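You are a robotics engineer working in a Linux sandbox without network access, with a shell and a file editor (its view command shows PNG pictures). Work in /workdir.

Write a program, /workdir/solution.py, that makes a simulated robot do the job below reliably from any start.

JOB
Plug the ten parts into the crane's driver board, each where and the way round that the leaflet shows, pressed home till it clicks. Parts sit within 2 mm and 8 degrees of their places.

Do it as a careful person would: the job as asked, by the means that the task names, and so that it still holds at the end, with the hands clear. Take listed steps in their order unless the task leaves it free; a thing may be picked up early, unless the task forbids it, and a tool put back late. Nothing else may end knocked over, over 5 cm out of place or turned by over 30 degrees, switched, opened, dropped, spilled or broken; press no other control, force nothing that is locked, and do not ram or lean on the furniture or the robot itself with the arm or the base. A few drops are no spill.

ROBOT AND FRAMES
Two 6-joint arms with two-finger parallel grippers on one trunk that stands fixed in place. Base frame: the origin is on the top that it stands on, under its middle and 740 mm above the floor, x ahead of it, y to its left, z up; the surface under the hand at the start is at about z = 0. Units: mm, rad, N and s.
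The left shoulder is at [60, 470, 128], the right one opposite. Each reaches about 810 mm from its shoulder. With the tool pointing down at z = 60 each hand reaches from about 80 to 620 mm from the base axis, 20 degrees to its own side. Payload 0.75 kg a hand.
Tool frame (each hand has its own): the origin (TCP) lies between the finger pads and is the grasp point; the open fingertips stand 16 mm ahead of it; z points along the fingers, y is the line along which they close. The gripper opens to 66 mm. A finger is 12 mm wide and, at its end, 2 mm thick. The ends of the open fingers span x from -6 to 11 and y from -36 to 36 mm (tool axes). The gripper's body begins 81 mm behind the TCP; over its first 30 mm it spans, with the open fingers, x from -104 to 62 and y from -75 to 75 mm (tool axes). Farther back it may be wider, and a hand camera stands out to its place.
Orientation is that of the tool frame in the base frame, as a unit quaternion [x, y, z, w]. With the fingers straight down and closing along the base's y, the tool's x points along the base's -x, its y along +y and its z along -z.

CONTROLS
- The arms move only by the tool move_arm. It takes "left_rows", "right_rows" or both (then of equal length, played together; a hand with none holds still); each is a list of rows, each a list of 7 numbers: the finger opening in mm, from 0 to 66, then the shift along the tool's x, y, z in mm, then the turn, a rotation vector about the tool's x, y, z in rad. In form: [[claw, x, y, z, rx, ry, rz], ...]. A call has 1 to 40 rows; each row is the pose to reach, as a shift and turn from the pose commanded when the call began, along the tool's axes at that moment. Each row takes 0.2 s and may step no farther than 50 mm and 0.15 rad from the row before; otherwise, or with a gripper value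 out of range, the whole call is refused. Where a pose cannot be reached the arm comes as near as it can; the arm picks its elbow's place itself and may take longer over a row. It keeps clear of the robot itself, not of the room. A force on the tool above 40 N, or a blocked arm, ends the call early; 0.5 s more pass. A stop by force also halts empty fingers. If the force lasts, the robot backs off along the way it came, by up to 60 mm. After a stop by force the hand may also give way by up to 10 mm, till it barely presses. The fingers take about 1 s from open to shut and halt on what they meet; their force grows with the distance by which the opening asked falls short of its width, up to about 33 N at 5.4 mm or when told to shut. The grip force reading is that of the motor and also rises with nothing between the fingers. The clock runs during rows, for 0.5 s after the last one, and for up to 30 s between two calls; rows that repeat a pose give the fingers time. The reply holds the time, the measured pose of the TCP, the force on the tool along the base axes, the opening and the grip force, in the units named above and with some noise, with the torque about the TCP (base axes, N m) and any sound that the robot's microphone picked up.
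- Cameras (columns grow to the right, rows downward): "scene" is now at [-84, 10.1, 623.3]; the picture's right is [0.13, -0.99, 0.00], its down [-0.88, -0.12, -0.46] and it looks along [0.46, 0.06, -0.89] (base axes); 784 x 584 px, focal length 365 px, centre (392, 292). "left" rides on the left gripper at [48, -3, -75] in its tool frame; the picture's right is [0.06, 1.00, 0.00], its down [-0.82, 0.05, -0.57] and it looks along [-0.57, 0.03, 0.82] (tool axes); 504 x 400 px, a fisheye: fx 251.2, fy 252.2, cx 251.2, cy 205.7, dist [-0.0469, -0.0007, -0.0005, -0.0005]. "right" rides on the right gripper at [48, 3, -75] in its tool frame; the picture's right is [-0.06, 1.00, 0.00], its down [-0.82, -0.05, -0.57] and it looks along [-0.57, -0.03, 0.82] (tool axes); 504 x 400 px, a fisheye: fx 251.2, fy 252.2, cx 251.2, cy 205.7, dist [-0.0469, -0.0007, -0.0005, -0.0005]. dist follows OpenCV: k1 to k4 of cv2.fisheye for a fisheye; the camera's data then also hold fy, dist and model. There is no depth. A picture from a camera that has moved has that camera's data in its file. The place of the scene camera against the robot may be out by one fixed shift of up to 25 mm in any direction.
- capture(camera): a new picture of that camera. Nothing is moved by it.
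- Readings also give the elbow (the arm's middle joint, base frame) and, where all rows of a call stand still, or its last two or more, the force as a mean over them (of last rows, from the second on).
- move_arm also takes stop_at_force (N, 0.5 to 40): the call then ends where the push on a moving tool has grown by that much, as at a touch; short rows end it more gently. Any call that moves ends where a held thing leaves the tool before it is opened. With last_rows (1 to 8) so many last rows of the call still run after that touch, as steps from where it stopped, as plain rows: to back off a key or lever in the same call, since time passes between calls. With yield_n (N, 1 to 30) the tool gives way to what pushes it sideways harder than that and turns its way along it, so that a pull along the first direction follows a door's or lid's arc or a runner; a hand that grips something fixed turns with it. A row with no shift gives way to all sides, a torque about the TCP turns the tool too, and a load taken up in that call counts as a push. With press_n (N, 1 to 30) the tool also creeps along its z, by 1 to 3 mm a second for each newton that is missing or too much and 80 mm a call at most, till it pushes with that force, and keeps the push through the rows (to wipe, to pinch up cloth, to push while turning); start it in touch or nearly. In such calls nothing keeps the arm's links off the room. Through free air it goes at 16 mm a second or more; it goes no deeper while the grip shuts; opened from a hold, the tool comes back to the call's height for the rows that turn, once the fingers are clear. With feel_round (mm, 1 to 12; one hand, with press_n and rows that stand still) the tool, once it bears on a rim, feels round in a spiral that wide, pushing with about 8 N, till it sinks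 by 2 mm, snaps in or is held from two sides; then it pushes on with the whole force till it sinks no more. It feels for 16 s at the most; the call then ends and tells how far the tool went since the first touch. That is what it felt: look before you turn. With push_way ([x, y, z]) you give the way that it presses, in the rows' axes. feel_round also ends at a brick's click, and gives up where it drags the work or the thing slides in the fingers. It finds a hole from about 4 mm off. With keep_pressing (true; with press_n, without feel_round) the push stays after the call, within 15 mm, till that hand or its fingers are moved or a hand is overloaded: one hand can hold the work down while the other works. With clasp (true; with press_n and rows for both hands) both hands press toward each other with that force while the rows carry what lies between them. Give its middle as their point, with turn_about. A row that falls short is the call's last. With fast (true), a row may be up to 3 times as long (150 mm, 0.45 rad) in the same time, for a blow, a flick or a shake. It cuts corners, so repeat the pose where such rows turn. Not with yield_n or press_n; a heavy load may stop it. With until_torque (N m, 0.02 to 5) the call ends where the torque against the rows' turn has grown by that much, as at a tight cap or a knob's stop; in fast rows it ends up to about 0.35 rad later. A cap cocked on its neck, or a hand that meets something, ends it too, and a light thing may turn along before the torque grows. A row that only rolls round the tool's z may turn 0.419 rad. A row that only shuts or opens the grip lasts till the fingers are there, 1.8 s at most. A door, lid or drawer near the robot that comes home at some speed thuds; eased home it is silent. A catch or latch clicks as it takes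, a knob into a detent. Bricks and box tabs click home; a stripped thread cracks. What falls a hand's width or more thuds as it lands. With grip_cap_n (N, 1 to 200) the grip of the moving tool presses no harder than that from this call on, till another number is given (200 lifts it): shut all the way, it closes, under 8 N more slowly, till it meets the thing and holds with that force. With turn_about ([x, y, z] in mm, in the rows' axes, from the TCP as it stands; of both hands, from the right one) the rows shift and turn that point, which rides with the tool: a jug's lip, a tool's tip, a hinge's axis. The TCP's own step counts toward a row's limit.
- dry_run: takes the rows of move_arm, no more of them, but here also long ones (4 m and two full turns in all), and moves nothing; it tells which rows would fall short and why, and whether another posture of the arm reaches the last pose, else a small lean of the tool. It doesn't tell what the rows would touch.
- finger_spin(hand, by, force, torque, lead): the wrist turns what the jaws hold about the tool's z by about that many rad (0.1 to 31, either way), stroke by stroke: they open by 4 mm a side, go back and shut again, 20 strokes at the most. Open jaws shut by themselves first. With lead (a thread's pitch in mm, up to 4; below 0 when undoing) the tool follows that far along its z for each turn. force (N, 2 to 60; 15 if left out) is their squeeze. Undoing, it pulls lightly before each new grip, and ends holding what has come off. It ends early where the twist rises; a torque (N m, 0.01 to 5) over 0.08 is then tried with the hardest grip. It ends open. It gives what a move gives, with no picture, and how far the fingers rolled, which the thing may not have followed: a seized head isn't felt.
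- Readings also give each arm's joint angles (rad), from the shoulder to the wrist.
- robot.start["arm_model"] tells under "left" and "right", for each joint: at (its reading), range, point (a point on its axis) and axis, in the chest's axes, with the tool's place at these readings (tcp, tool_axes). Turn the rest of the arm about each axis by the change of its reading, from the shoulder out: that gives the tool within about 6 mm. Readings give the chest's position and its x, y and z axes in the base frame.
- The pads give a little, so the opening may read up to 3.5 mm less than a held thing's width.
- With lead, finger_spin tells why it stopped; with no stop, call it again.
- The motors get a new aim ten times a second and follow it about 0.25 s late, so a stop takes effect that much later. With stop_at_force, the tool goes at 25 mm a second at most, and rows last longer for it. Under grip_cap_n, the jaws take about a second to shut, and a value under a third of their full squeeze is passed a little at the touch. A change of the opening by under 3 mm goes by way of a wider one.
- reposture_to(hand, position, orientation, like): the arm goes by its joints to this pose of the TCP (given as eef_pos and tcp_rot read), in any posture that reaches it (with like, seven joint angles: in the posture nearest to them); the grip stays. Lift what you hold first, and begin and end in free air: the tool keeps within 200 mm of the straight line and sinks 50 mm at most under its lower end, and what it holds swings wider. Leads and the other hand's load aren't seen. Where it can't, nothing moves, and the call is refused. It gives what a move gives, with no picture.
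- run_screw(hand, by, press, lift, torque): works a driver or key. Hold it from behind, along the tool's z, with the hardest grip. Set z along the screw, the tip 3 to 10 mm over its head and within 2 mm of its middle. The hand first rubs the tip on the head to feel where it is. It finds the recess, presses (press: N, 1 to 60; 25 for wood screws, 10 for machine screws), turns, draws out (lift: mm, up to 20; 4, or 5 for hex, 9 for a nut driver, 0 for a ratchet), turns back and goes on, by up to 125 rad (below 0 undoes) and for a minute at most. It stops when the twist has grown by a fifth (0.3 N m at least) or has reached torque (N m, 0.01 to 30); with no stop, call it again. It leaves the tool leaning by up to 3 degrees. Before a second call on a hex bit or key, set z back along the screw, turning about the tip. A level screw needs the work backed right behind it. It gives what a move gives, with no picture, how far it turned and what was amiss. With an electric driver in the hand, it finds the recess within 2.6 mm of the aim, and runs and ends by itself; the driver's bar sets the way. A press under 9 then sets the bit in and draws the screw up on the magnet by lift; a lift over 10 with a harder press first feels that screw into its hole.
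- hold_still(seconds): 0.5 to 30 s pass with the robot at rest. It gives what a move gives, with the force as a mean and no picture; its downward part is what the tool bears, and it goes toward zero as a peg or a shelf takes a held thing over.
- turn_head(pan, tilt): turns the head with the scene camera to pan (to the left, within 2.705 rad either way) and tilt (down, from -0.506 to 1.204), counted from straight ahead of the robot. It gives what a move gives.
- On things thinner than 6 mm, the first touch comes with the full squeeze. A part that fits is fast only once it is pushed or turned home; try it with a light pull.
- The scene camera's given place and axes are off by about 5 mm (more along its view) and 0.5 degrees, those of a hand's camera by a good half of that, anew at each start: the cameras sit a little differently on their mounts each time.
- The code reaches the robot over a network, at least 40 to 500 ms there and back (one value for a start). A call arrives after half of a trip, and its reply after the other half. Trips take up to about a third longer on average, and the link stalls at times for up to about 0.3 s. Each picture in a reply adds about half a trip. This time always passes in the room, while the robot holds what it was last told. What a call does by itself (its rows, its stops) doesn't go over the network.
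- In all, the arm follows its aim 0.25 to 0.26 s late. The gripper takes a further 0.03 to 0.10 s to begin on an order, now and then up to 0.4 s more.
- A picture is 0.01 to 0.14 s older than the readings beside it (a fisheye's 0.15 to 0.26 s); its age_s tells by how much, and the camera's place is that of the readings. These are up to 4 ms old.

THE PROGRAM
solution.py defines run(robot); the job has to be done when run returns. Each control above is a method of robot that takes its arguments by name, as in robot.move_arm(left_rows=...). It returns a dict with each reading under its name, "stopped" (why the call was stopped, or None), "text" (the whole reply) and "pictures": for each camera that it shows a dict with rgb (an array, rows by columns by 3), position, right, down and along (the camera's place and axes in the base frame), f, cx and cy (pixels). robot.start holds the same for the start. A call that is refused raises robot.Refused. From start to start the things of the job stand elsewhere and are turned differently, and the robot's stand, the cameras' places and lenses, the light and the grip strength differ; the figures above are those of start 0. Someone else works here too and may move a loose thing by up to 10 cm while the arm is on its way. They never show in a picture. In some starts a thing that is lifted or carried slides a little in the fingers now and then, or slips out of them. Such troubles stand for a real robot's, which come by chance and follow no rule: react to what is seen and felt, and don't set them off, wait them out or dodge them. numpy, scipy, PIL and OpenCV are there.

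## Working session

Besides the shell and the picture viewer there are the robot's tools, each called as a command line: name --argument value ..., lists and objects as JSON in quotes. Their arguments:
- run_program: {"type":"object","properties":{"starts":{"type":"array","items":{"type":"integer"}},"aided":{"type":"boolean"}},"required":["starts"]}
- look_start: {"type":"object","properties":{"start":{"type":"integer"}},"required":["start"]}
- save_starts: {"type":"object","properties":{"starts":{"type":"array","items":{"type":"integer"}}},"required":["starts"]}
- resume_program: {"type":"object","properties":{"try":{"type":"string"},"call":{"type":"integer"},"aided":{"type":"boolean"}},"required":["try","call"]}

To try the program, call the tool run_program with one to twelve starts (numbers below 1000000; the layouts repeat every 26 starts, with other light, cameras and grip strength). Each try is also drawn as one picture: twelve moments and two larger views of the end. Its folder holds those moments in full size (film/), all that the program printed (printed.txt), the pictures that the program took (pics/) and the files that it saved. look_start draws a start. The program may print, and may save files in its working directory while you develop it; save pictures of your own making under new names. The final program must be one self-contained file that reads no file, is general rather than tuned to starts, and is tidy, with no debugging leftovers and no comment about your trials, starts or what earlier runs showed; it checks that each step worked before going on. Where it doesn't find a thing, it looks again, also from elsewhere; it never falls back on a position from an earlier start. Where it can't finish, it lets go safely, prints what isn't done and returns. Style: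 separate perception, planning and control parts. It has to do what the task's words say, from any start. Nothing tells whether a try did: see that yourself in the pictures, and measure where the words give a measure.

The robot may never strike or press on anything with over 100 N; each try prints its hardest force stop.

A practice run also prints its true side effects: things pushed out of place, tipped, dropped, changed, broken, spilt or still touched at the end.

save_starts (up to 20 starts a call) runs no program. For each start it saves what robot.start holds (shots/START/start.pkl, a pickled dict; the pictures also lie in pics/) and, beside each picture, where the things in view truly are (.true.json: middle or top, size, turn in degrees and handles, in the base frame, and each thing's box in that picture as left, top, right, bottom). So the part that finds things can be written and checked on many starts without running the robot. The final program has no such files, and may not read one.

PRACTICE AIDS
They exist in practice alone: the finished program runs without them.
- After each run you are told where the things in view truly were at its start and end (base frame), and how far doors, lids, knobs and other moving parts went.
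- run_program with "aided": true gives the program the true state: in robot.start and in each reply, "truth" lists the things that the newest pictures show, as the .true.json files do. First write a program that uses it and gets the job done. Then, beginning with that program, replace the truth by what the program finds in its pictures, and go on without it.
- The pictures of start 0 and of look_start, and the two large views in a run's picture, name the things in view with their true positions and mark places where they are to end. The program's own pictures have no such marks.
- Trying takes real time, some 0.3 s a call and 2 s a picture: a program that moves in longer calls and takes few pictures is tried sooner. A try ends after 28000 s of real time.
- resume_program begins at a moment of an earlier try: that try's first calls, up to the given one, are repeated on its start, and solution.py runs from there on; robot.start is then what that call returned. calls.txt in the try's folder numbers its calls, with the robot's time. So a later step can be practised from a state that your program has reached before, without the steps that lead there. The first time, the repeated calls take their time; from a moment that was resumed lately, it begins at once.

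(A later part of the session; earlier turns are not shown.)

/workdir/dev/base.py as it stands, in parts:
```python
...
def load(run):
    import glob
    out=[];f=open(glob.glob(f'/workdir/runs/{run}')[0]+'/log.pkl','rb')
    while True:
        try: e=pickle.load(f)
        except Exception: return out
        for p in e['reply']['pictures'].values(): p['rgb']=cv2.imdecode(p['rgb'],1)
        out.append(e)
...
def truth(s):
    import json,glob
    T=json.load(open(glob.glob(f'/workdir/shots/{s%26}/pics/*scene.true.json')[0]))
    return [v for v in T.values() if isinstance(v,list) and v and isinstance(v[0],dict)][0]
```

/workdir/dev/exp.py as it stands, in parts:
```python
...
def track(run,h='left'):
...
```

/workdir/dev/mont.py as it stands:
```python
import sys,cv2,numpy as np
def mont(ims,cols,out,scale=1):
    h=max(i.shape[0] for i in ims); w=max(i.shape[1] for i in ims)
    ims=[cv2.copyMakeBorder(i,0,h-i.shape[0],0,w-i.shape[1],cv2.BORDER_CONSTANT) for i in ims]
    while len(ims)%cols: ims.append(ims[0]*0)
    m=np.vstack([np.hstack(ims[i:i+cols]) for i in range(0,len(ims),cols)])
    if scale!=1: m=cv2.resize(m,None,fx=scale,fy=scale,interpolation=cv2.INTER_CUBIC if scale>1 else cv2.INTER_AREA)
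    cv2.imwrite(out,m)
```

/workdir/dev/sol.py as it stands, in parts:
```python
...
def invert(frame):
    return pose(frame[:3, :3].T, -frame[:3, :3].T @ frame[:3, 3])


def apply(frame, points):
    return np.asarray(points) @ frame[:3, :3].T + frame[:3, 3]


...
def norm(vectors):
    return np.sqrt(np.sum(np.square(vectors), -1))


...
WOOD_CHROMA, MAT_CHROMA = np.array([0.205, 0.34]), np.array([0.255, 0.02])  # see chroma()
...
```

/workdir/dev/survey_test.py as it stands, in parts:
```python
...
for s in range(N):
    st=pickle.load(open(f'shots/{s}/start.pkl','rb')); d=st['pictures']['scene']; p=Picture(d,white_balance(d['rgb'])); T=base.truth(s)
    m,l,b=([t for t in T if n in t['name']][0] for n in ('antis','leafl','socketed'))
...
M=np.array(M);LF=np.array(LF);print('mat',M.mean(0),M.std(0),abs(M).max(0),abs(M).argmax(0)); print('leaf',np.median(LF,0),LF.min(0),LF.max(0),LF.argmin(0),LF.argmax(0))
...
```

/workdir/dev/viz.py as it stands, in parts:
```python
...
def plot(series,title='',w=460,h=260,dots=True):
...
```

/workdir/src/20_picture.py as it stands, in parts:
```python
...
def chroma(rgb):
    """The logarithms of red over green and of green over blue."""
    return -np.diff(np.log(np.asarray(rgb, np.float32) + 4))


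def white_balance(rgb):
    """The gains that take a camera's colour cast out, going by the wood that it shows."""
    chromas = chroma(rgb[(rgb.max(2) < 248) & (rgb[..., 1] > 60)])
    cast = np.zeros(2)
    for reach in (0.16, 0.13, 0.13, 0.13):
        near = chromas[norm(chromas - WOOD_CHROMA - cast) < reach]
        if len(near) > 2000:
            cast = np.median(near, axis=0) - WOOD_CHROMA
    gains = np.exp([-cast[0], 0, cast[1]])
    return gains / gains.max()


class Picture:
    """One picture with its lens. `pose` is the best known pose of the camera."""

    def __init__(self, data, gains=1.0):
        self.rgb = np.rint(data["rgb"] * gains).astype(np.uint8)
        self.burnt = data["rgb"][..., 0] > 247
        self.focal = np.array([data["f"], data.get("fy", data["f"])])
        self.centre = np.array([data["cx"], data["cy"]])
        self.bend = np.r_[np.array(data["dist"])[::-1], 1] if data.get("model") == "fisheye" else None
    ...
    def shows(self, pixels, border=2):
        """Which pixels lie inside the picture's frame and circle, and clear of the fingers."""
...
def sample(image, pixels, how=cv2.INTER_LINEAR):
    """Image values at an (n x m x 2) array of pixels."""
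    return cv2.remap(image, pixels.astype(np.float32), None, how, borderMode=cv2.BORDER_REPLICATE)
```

resume_program --try "009_start12" --call 46 --aided true

```text
start 12: the program ran to its end; ended at 235 s after 84 calls; force stops 0; side effects: processor is still touched; picture: runs/011_start12/film.png
truly, at the start (base frame, mm): processor module middle [324.0, 50.0, 15.0], turned -151.0 degrees; amplifier module middle [340.0, -30.0, 18.0], turned 92.0 degrees; amplifier module middle [222.0, -120.0, 12.0], turned -82.0 degrees; display module middle [431.0, 59.0, 14.0], turned 161.0 degrees; plug-in relay middle [478.0, -152.0, 14.0], turned 2.0 degrees; plug-in relay middle [272.0, 73.0, 20.0], turned -103.0 degrees; flat fuse middle [484.0, 116.0, 3.0], turned 99.0 degrees; short terminal plug middle [225.0, 91.0, 11.0], turned -59.0 degrees; long terminal plug middle [174.0, 25.0, 11.0], turned 45.0 degrees; speed knob middle [366.0, -116.0, 14.0], turned -156.0 degrees; socketed circuit board middle [360.0, 225.0, 17.0], turned -90.0 degrees; leaflet middle [622.0, 171.0, 133.0], turned -87.0 degrees; antistatic parts board middle [360.0, -35.0, 6.0], turned -90.0 degrees; blue club t-shirt middle [305.0, -315.0, 31.0], its own corners (two of the hem, then the upper outer ends) [[301.0, -311.0, 31.0], [307.0, -329.0, 1.0], [326.0, -258.0, 1.0], [361.0, -409.0, 1.0]], the middle of its top edge [374.0, -319.0, 2.0], 19% lying open
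truly, at the end (base frame, mm): processor module middle [325.0, 291.0, 39.0], turned -90.0 degrees; amplifier module middle [340.0, -30.0, 18.0], turned 92.0 degrees; amplifier module middle [222.0, -120.0, 12.0], turned -82.0 degrees; display module middle [431.0, 59.0, 14.0], turned 161.0 degrees; plug-in relay middle [478.0, -152.0, 14.0], turned 2.0 degrees; plug-in relay middle [272.0, 73.0, 20.0], turned -103.0 degrees; flat fuse middle [484.0, 116.0, 3.0], turned 99.0 degrees; short terminal plug middle [225.0, 91.0, 11.0], turned -59.0 degrees; long terminal plug middle [174.0, 25.0, 11.0], turned 45.0 degrees; speed knob middle [366.0, -116.0, 14.0], turned -156.0 degrees; socketed circuit board middle [359.0, 226.0, 17.0], turned -90.0 degrees; blue club t-shirt middle [305.0, -315.0, 31.0], its own corners (two of the hem, then the upper outer ends) [[301.0, -311.0, 31.0], [307.0, -329.0, 1.0], [326.0, -258.0, 1.0], [361.0, -409.0, 1.0]], the middle of its top edge [374.0, -319.0, 2.0], 19% lying open; leaflet middle [622.0, 171.0, 133.0], turned -87.0 degrees; antistatic parts board middle [360.0, -35.0, 6.0], turned -90.0 degrees
sides; the commanded pose is now the measured one | the left tool went since the first touch: [0.5, 0.9, -4.8] heard: snap stopped in row 1 (left hand): it sank and bears again, or is held from two sides; the commanded pose is now the measured one
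  lift [-1.9 -1.6 14.5 -0.   1.1  0.4] heard: pop
  up 
(0, 1.5) [-1.3  3.   7.5  0.1  0.4 -0.3] [ 0.4  3.7 -2.5  2.4 -1.1 -0.2] [-11.1   9.5  15.9] 18.4 None | the left tool went since the first touch: [-0.8, 1.6, -0.5]
  lift [-4.6  1.2  5.1  0.8  0.5 -0.1] 
  up 
(-1.5, 0) [-1.  -1.9  4.8 -0.7  0.1 -0.1] [ 0.7 -0.  -1.9 -0.1  0.   0.1] [-6.4  3.6 -2.3] 8.4 stopped in row 1 (left hand): it sank and bears again, or is held from two sides; the commanded pose is now the measured one | the left tool went since the first touch: [0.7, -1.3, -4.8] stopped in row 1 (left hand): it sank and bears again, or is held from two sides; the commanded pose is now the measured one
  lift [-2.1 -1.3 14.5 -1.4  1.   0.4] 
  up 
(0, -1.5) [ 0.2 -1.1  8.1  0.1 -0.   0.3] [ 1.2  0.7 -2.   0.6 -0.1  0.3] [ 0.6 -0.3  2.6] 9.6 stopped in row 1 (left hand): it sank and bears again, or is held from two sides; the commanded pose is now the measured one | the left tool went since the first touch: [-0.8, 0.8, -4.5] stopped in row 1 (left hand): it sank and bears again, or is held from two sides; the commanded pose is now the measured one
  lift [-2.5 -2.4 14.3 -0.5  0.8  0.4] 
  up 
(1.7, 1.7) [ 1.3  2.5  7.9 -0.1  0.3 -0. ] [ 3.8  3.6 -2.7  0.2 -0.3 -0.2] [-16.    6.1  10.9] 17.7 None | the left tool went since the first touch: [-1.2, -0.8, -0.5]
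  lift [-2.4  5.1  5.9 -1.5  1.4  0.1] 
  up 
(-1.7, -1.7) [-1.7 -2.4  8.2  0.1  0.1 -0.2] [ 0.5 -0.  -1.6  1.6 -1.7  0. ] [ 0.4 -1.5  3.7] 9.0 stopped in row 1 (left hand): it sank and bears again, or is held from two sides; the commanded pose is now the measured one | the left tool went since the first touch: [-0.6, 1.2, 0.1] stopped in row 1 (left hand): it sank and bears again, or is held from two sides; the commanded pose is now the measured one
  lift [-3.8 -2.3 14.1  0.7 -1.   0.2] 
  up 
(0, 0) [-0.1  0.   8.2  0.1  0.1  0.1] [ 7.7  3.7 -2.5  1.7 -1.6 -0.1] [-15.1   8.8  12.7] 18.5 None | the left tool went since the first touch: [-1.3, -1.1, -0.7]
  lift [ 2.3  4.6  7.2  0.  -0.2 -0.5] 
  up 
(0, 0) [ 0.2  0.7  7.7 -0.  -0.3  0.3] [ 0.7  0.1 -1.8  2.  -1.1 -0.2] [-1.2  3.9 10.2] 18.0 None | the left tool went since the first touch: [-2.8, 2.4, -4.6]
  lift [-4.3 -6.7  7.7 -0.1  0.1 -0.2]
```

```bash
cd /workdir
python3 - <<'EOF'
import re
s=open('/workdir/src/20_picture.py').read()
a=s.index('def white_balance'); b=s.index('class Picture')
s=s[:a]+s[b:]
s+='''

def white_balance(data):
    """The gains that take a camera's colour cast out, going by the wood that it shows."""
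    picture = Picture(data)
    table = np.stack(np.meshgrid(np.arange(70, 640, 5), np.arange(-420, 260, 5), [0]), -1)[:, :, 0]
    pixels = picture.pixels(apply(invert(picture.pose), table))
    rgb = sample(cv2.blur(picture.rgb, (3, 3)), pixels)[picture.shows(pixels)]
    casts = chroma(rgb[(rgb.max(1) < 248) & (rgb[:, 1] > 70)]) - WOOD_CHROMA
    casts = casts[norm(casts) < 0.25]
    cast = np.zeros(2)
    if len(casts) > 300:
        cast = np.median(casts[casts[:, 1] > np.percentile(casts[:, 1], 85) - 0.15], axis=0)
    gains = np.exp([-cast[0], 0, cast[1]])
    return gains / gains.max()
'''
open('/workdir/src/20_picture.py','w').write(s)
EOF
cat > dev/wb.py <<'EOF'
from exp import *
for cam in ('scene','left','right'):
    G=[];M=[]
    for s in range(46):
        st=pickle.load(open(f'shots/{s}/start.pkl','rb')); d=st['pictures'][cam]; g=white_balance(d); p=Picture(d,g); T=base.truth(s)
        m=[t for t in T if 'antis' in t['name']][0]; P=np.stack(np.meshgrid(np.arange(-80,80,4),np.arange(-80,80,4),[0]),-1)[:,:,0]+m['centre']
        px=p.pixels(apply(invert(p.pose),P)); c=sample(p.rgb,px)[p.shows(px)&(sample(p.burnt.astype(np.float32),px)<.1)]; c=c[c[:,1]>90]
        G.append(-np.diff(np.log(g))); M.append(np.median(chroma(c),0) if len(c)>100 else [np.nan]*2)
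    G=np.array(G);M=np.array(M); print(cam,G.mean(0),G.std(0),G.min(0),G.max(0),'mat',np.nanmean(M,0),np.nanstd(M,0),np.nanmin(M,0),np.nanmax(M,0),np.nanargmin(M,0),np.nanargmax(M,0),np.isnan(M[:,0]).sum())
EOF
./py dev/wb.py; sed -i "s/white_balance(d\['rgb'\])/white_balance(d)/" dev/survey_test.py; ./py dev/survey_test.py 2 21 40 | cut -c1-200
```

```text
scene [ 0.02 -0.02] [0.04 0.04] [-0.13 -0.12] [0.09 0.1 ] mat [ 0.24 -0.01] [0.02 0.01] [ 0.16 -0.03] [0.27 0.04] [24  1] [11  8] 5
left [ 0.02 -0.02] [0.03 0.04] [-0.05 -0.1 ] [0.07 0.05] mat [ 0.24 -0.01] [0.03 0.01] [ 0.08 -0.03] [0.26 0.02] [27 14] [ 9 11] 5
right [ 0.02 -0.03] [0.04 0.05] [-0.07 -0.11] [0.12 0.11] mat [ 0.22 -0.01] [0.04 0.06] [ 0.08 -0.04] [0.25 0.31] [2 0] [17 19] 6
2 [('flatfu',[(0.41,(122,160)),(0.4,(534,368)),(0.32,(174,162))]),('speedk',[(0.6,(262,16)),(0.51,(-30,176)),(0.48,(462,16))])]
5 [('amplifi',[(0.72,'T'),(0.47,(530,-288)),(0.46,'T')])]
7 [('amplifi',[(0.83,'T'),(0.46,(548,-260)),(0.44,(600,-132))]),('speedk',[(0.76,(590,-228)),(0.66,'T'),(0.25,(-14,228))])]
8 [('speedk',[(0.69,(544,-20)),(0.66,'T'),(0.51,(260,-148))])]
10 [('amplifi',[(0.91,'T'),(0.5,(534,268)),(0.49,'T')]),('speedk',[(0.74,(644,-196)),(0.45,(552,196)),(0.44,'T')])]
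12 [('speedk',[(0.79,(624,-152)),(0.7,'T'),(0.29,(436,-12))])]
13 [('amplifi',[(0.5,'T'),(0.49,(528,208)),(0.48,(572,-382))]),('longte',[(0.79,(612,4)),(0.66,'T'),(0.37,(586,30))])]
15 [('amplifi',[(0.77,'T'),(0.49,(628,-126)),(0.47,(542,-254))]),('speedk',[(0.82,(608,-220)),(0.69,'T'),(0.19,(336,-416))])]
16 [('amplifi',[(0.49,(506,-316)),(0.45,(592,-212)),(0.43,(550,-202))]),('display',[(0.26,(470,-116)),(0.16,'T')])]
18 [('amplifi',[(0.6,'T'),(0.46,(572,-364)),(0.45,'T')])]
20 [('flatfu',[(0.34,(500,-92)),(0.26,(522,-94)),(0.2,(514,-174))]),('speedk',[(0.81,(590,-204)),(0.62,'T'),(0.29,(-24,226))])]
22 [('longte',[(0.81,(608,34)),(0.79,'T'),(0.39,(586,52))]),('speedk',[(0.8,(586,-238)),(0.67,'T'),(0.6,(632,66))])]
24 [('plug-in',[(0.83,'T'),(0.23,(388,-284)),(0.22,'T')])]
25 [('plug-in',[(0.68,(470,-42)),(0.65,'T')])]
26 [('amplifi',[(0.67,'T'),(0.48,(628,-438)),(0.47,(664,-336))])]
29 [('longte',[(0.65,(614,164)),(0.64,'T'),(0.61,(452,-270))])]
31 [('amplifi',[(0.78,'T'),(0.49,(566,184)),(0.45,(596,-174))])]
33 [('amplifi',[(0.86,'T'),(0.5,(540,250)),(0.48,(614,-372))]),('longte',[(0.64,(620,196)),(0.47,'T'),(0.36,(228,-42))])]
34 [('amplifi',[(0.79,'T'),(0.47,(644,-200)),(0.47,'T')])]
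36 [('speedk',[(0.71,(644,-236)),(0.49,(554,194)),(0.39,'T')])]
38 [('speedk',[(0.82,(618,-244)),(0.66,'T'),(0.17,(402,-414))])]
40 [('speedk',[(0.84,(590,106)),(0.63,'T'),(0.34,(532,-34))])]
41 [('amplifi',[(0.74,'T'),(0.47,(606,-258)),(0.47,(660,-120))])]
43 [('plug-in',[(0.75,'T')]),('speedk',[(0.7,(602,-186)),(0.56,'T'),(0.17,(398,-410))])]
44 [('amplifi',[(0.55,'T'),(0.46,(614,-318)),(0.43,'T')])]
45 [('plug-in',[(0.76,(520,-328)),(0.69,(330,-264)),(0.19,(608,-104))])]
0.3962096649667491
processor module 46 [0.29 0.66 0.75] 0 [0. 0. 0.]
amplifier module 93 [0.18 0.43 0.72] 247 [0.38 0.48 0.51]
display module 58 [0.16 0.34 0.56] 5 [0.21 0.24 0.26]
flat fuse 44 [0.53 0.63 0.81] 155 [0.21 0.34 0.69]
short terminal plug 46 [0.65 0.7  0.75] 77 [0.48 0.61 0.71]
long terminal plug 46 [0.41 0.5  0.75] 71 [0.37 0.62 0.81]
plug-in relay 88 [0.22 0.54 0.77] 51 [0.21 0.33 0.76]
speed knob 45 [0.39 0.6  0.67] 152 [0.25 0.58 0.84]
mat [-1.18 -0.94 -1.9 ] [ 2.15  2.96 13.14] [ 7.  8. 90.] [42  4 42]
leaf [-93.55  -2.92   0.   398.67] [-106.31 -123.08   -1.      0.  ] [  0.    47.35   2.   456.87] [44 18  5 13] [13  8 17 43]
```

```bash
cd /workdir && cat > dev/band.py <<'EOF'
from exp import *
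from viz import *
ims=[]
for run in sys.argv[1:]:
    T=track(run); 
    for j in range(6):
        P=[]
        for a,b in zip(T,T[1:]):
            if b['r']['stopped'] or abs(b['F'][2])>14 and False: continue
            dq=(b['q']-a['q'])[j]*1e3; P.append((np.sign(dq)*np.log10(1+abs(dq)),np.clip((b['aim']-b['q'])[j]*1e3,-40 if j==1 else -15,40 if j==1 else 15)))
        P=np.array(P); ims.append(plot([(P[:,0],P[:,1])],f'{run} J{j+1} slack vs log move',330,240,'only'))
mont(ims,6 if len(ims)<7 else 4,'/tmp/a.png',1)
EOF
./py dev/band.py 009_start12 009_start14
```

```text
(no output)
```

View /tmp/a.png

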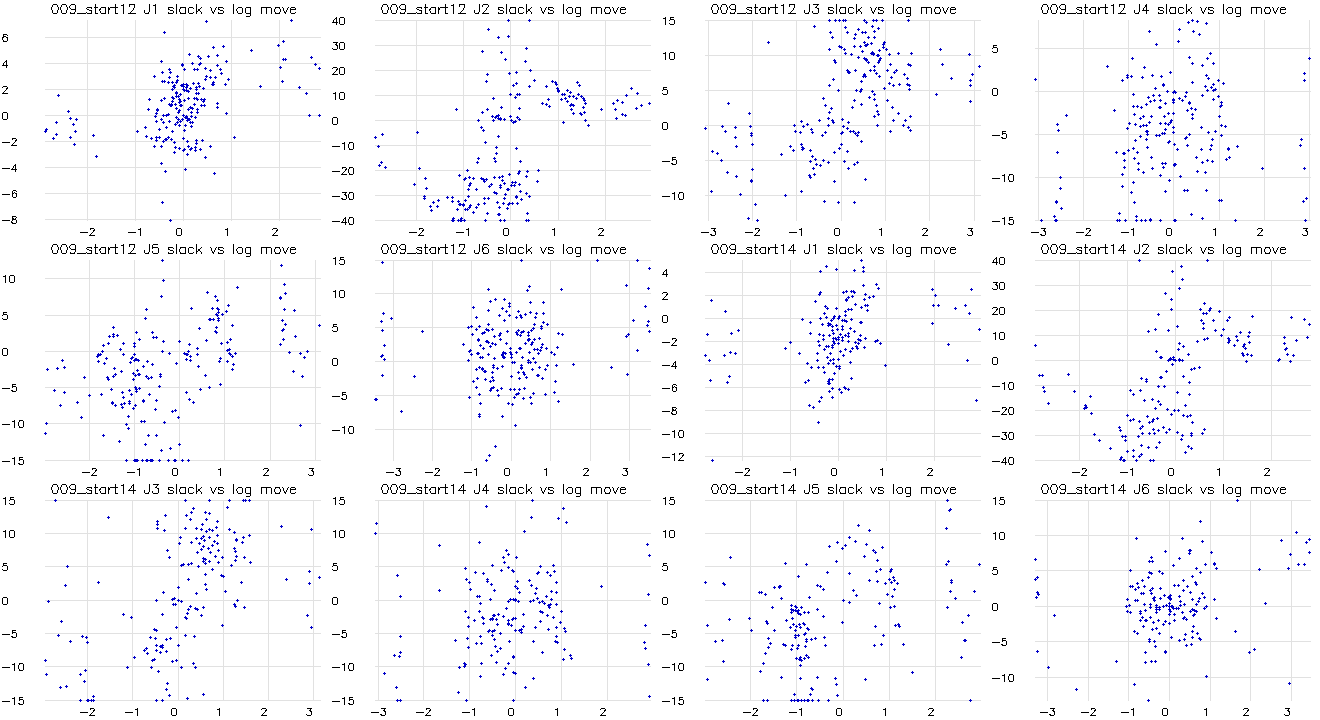

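```bash
cd /workdir && cat dev/parts0.py dev/crops.py dev/mont.py && cat > /tmp/k.py <<'EOF'
from exp import *
from viz import *
G=pickle.load(open('dev/G.pkl','rb')); print({k:len(v) for k,v in G.items()} if isinstance(G,dict) else type(G))
EOF
./py /tmp/k.py
```

```text
from cal0 import *
from viz import *
import collections
IDX=[*range(12),*range(18,24)]
KN={k.name:k for k in KINDS}
if not os.path.exists('dev/G.pkl'):
  G=collections.defaultdict(list)
  for st in (5,7):
    s,O=getobs(f'006_start{st}'); cal={h:calib(s,O,h,IDX,0) for h in ('left','right')}
    for e in base.load(f'005_start{st}'):
        if e['call']=='capture':
            h=e['note']['h'];t=e['note']['tag'];p=Picture(e['reply']['pictures'][h]); p.pose=cal[h][0](p.pose)@cal[h][1]
            G[(st,t['name'],t['tilt'],h)].append((p,t))
  pickle.dump(G,open('dev/G.pkl','wb'))
G=pickle.load(open('dev/G.pkl','rb'))
if __name__=='__main__':
  ims=[];F={}
  for key,l in G.items():
    t=l[0][1];k=KN[t['name']];c=np.array(t['centre']); fl=6*(t['foot_top_z'][0]>3)
    V=[PartView(p,p.pose,k,c,6) for p,_ in l]; V=V[1:]+V[:1]; t0=time.time()
    f=locate_part(V[:2],c,fl); t1=time.time(); T=fit_part(V,f[0][1],lambda p:np.zeros(1)); F[key]=T
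    print(key,len(l),apply(T,k.shape.centre)-c,round(heading(T[:,0])/DEG-t['yaw']),round(np.arccos(T[2,2])/DEG,1),np.array([x[0] for x in f[:6]]).round(),round(t1-t0,1))
    ims.append(overlay(V[1],fit_part(V[1:2],T,lambda p:np.zeros(1))))
  mont(ims,6,'/tmp/a.png'); pickle.dump(F,open('dev/F.pkl','wb'))
from exp import *
from viz import *
G=pickle.load(open('dev/G.pkl','rb')); F=pickle.load(open('dev/F.pkl','rb'))
import sys
ims=[]
for key in sorted(G,key=lambda k:k[1]):
    if not any(key[1].startswith(a) for a in sys.argv[1:]): continue
    l=G[key];k=KN[key[1]]; print(key,len(l))
    for p,t in (l*2)[:7]:
        d=dict(rgb=p.rgb,f=p.focal[0],fy=p.focal[1],cx=p.centre[0],cy=p.centre[1],dist=p.bend[::-1][1:])
        im=base.crop(d,apply(invert(p.pose)@F[key],k.shape.centre),k.shape.radius*1.05,210,p.pose[2,:3]); ims.append(((im/255)**.7*260).clip(0,255).astype(np.uint8))
mont(ims,7,'/tmp/a.png')
import sys,cv2,numpy as np
def mont(ims,cols,out,scale=1):
    h=max(i.shape[0] for i in ims); w=max(i.shape[1] for i in ims)
    ims=[cv2.copyMakeBorder(i,0,h-i.shape[0],0,w-i.shape[1],cv2.BORDER_CONSTANT) for i in ims]
    while len(ims)%cols: ims.append(ims[0]*0)
    m=np.vstack([np.hstack(ims[i:i+cols]) for i in range(0,len(ims),cols)])
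    if scale!=1: m=cv2.resize(m,None,fx=scale,fy=scale,interpolation=cv2.INTER_CUBIC if scale>1 else cv2.INTER_AREA)
    cv2.imwrite(out,m)
{(5, 'processor module', 0, 'right'): 3, (5, 'amplifier module', 0, 'left'): 7, (5, 'display module', 0, 'right'): 7, (5, 'plug-in relay', 0, 'right'): 2, (5, 'plug-in relay', 90, 'left'): 5, (5, 'flat fuse', 90, 'right'): 3, (5, 'short terminal plug', 0, 'left'): 6, (5, 'long terminal plug', 0, 'right'): 7, (5, 'speed knob', 0, 'right'): 7, (7, 'processor module', 0, 'right'): 6, (7, 'amplifier module', 0, 'right'): 7, (7, 'amplifier module', 180, 'right'): 7, (7, 'display module', 17, 'right'): 7, (7, 'plug-in relay', 0, 'left'): 7, (7, 'flat fuse', 90, 'left'): 7, (7, 'short terminal plug', 0, 'right'): 7, (7, 'long terminal plug', 0, 'right'): 7, (7, 'speed knob', 0, 'left'): 7}
```

```bash
cd /workdir && ./py dev/crops.py speed flat amp >/dev/null
```

```text
(no output)
```

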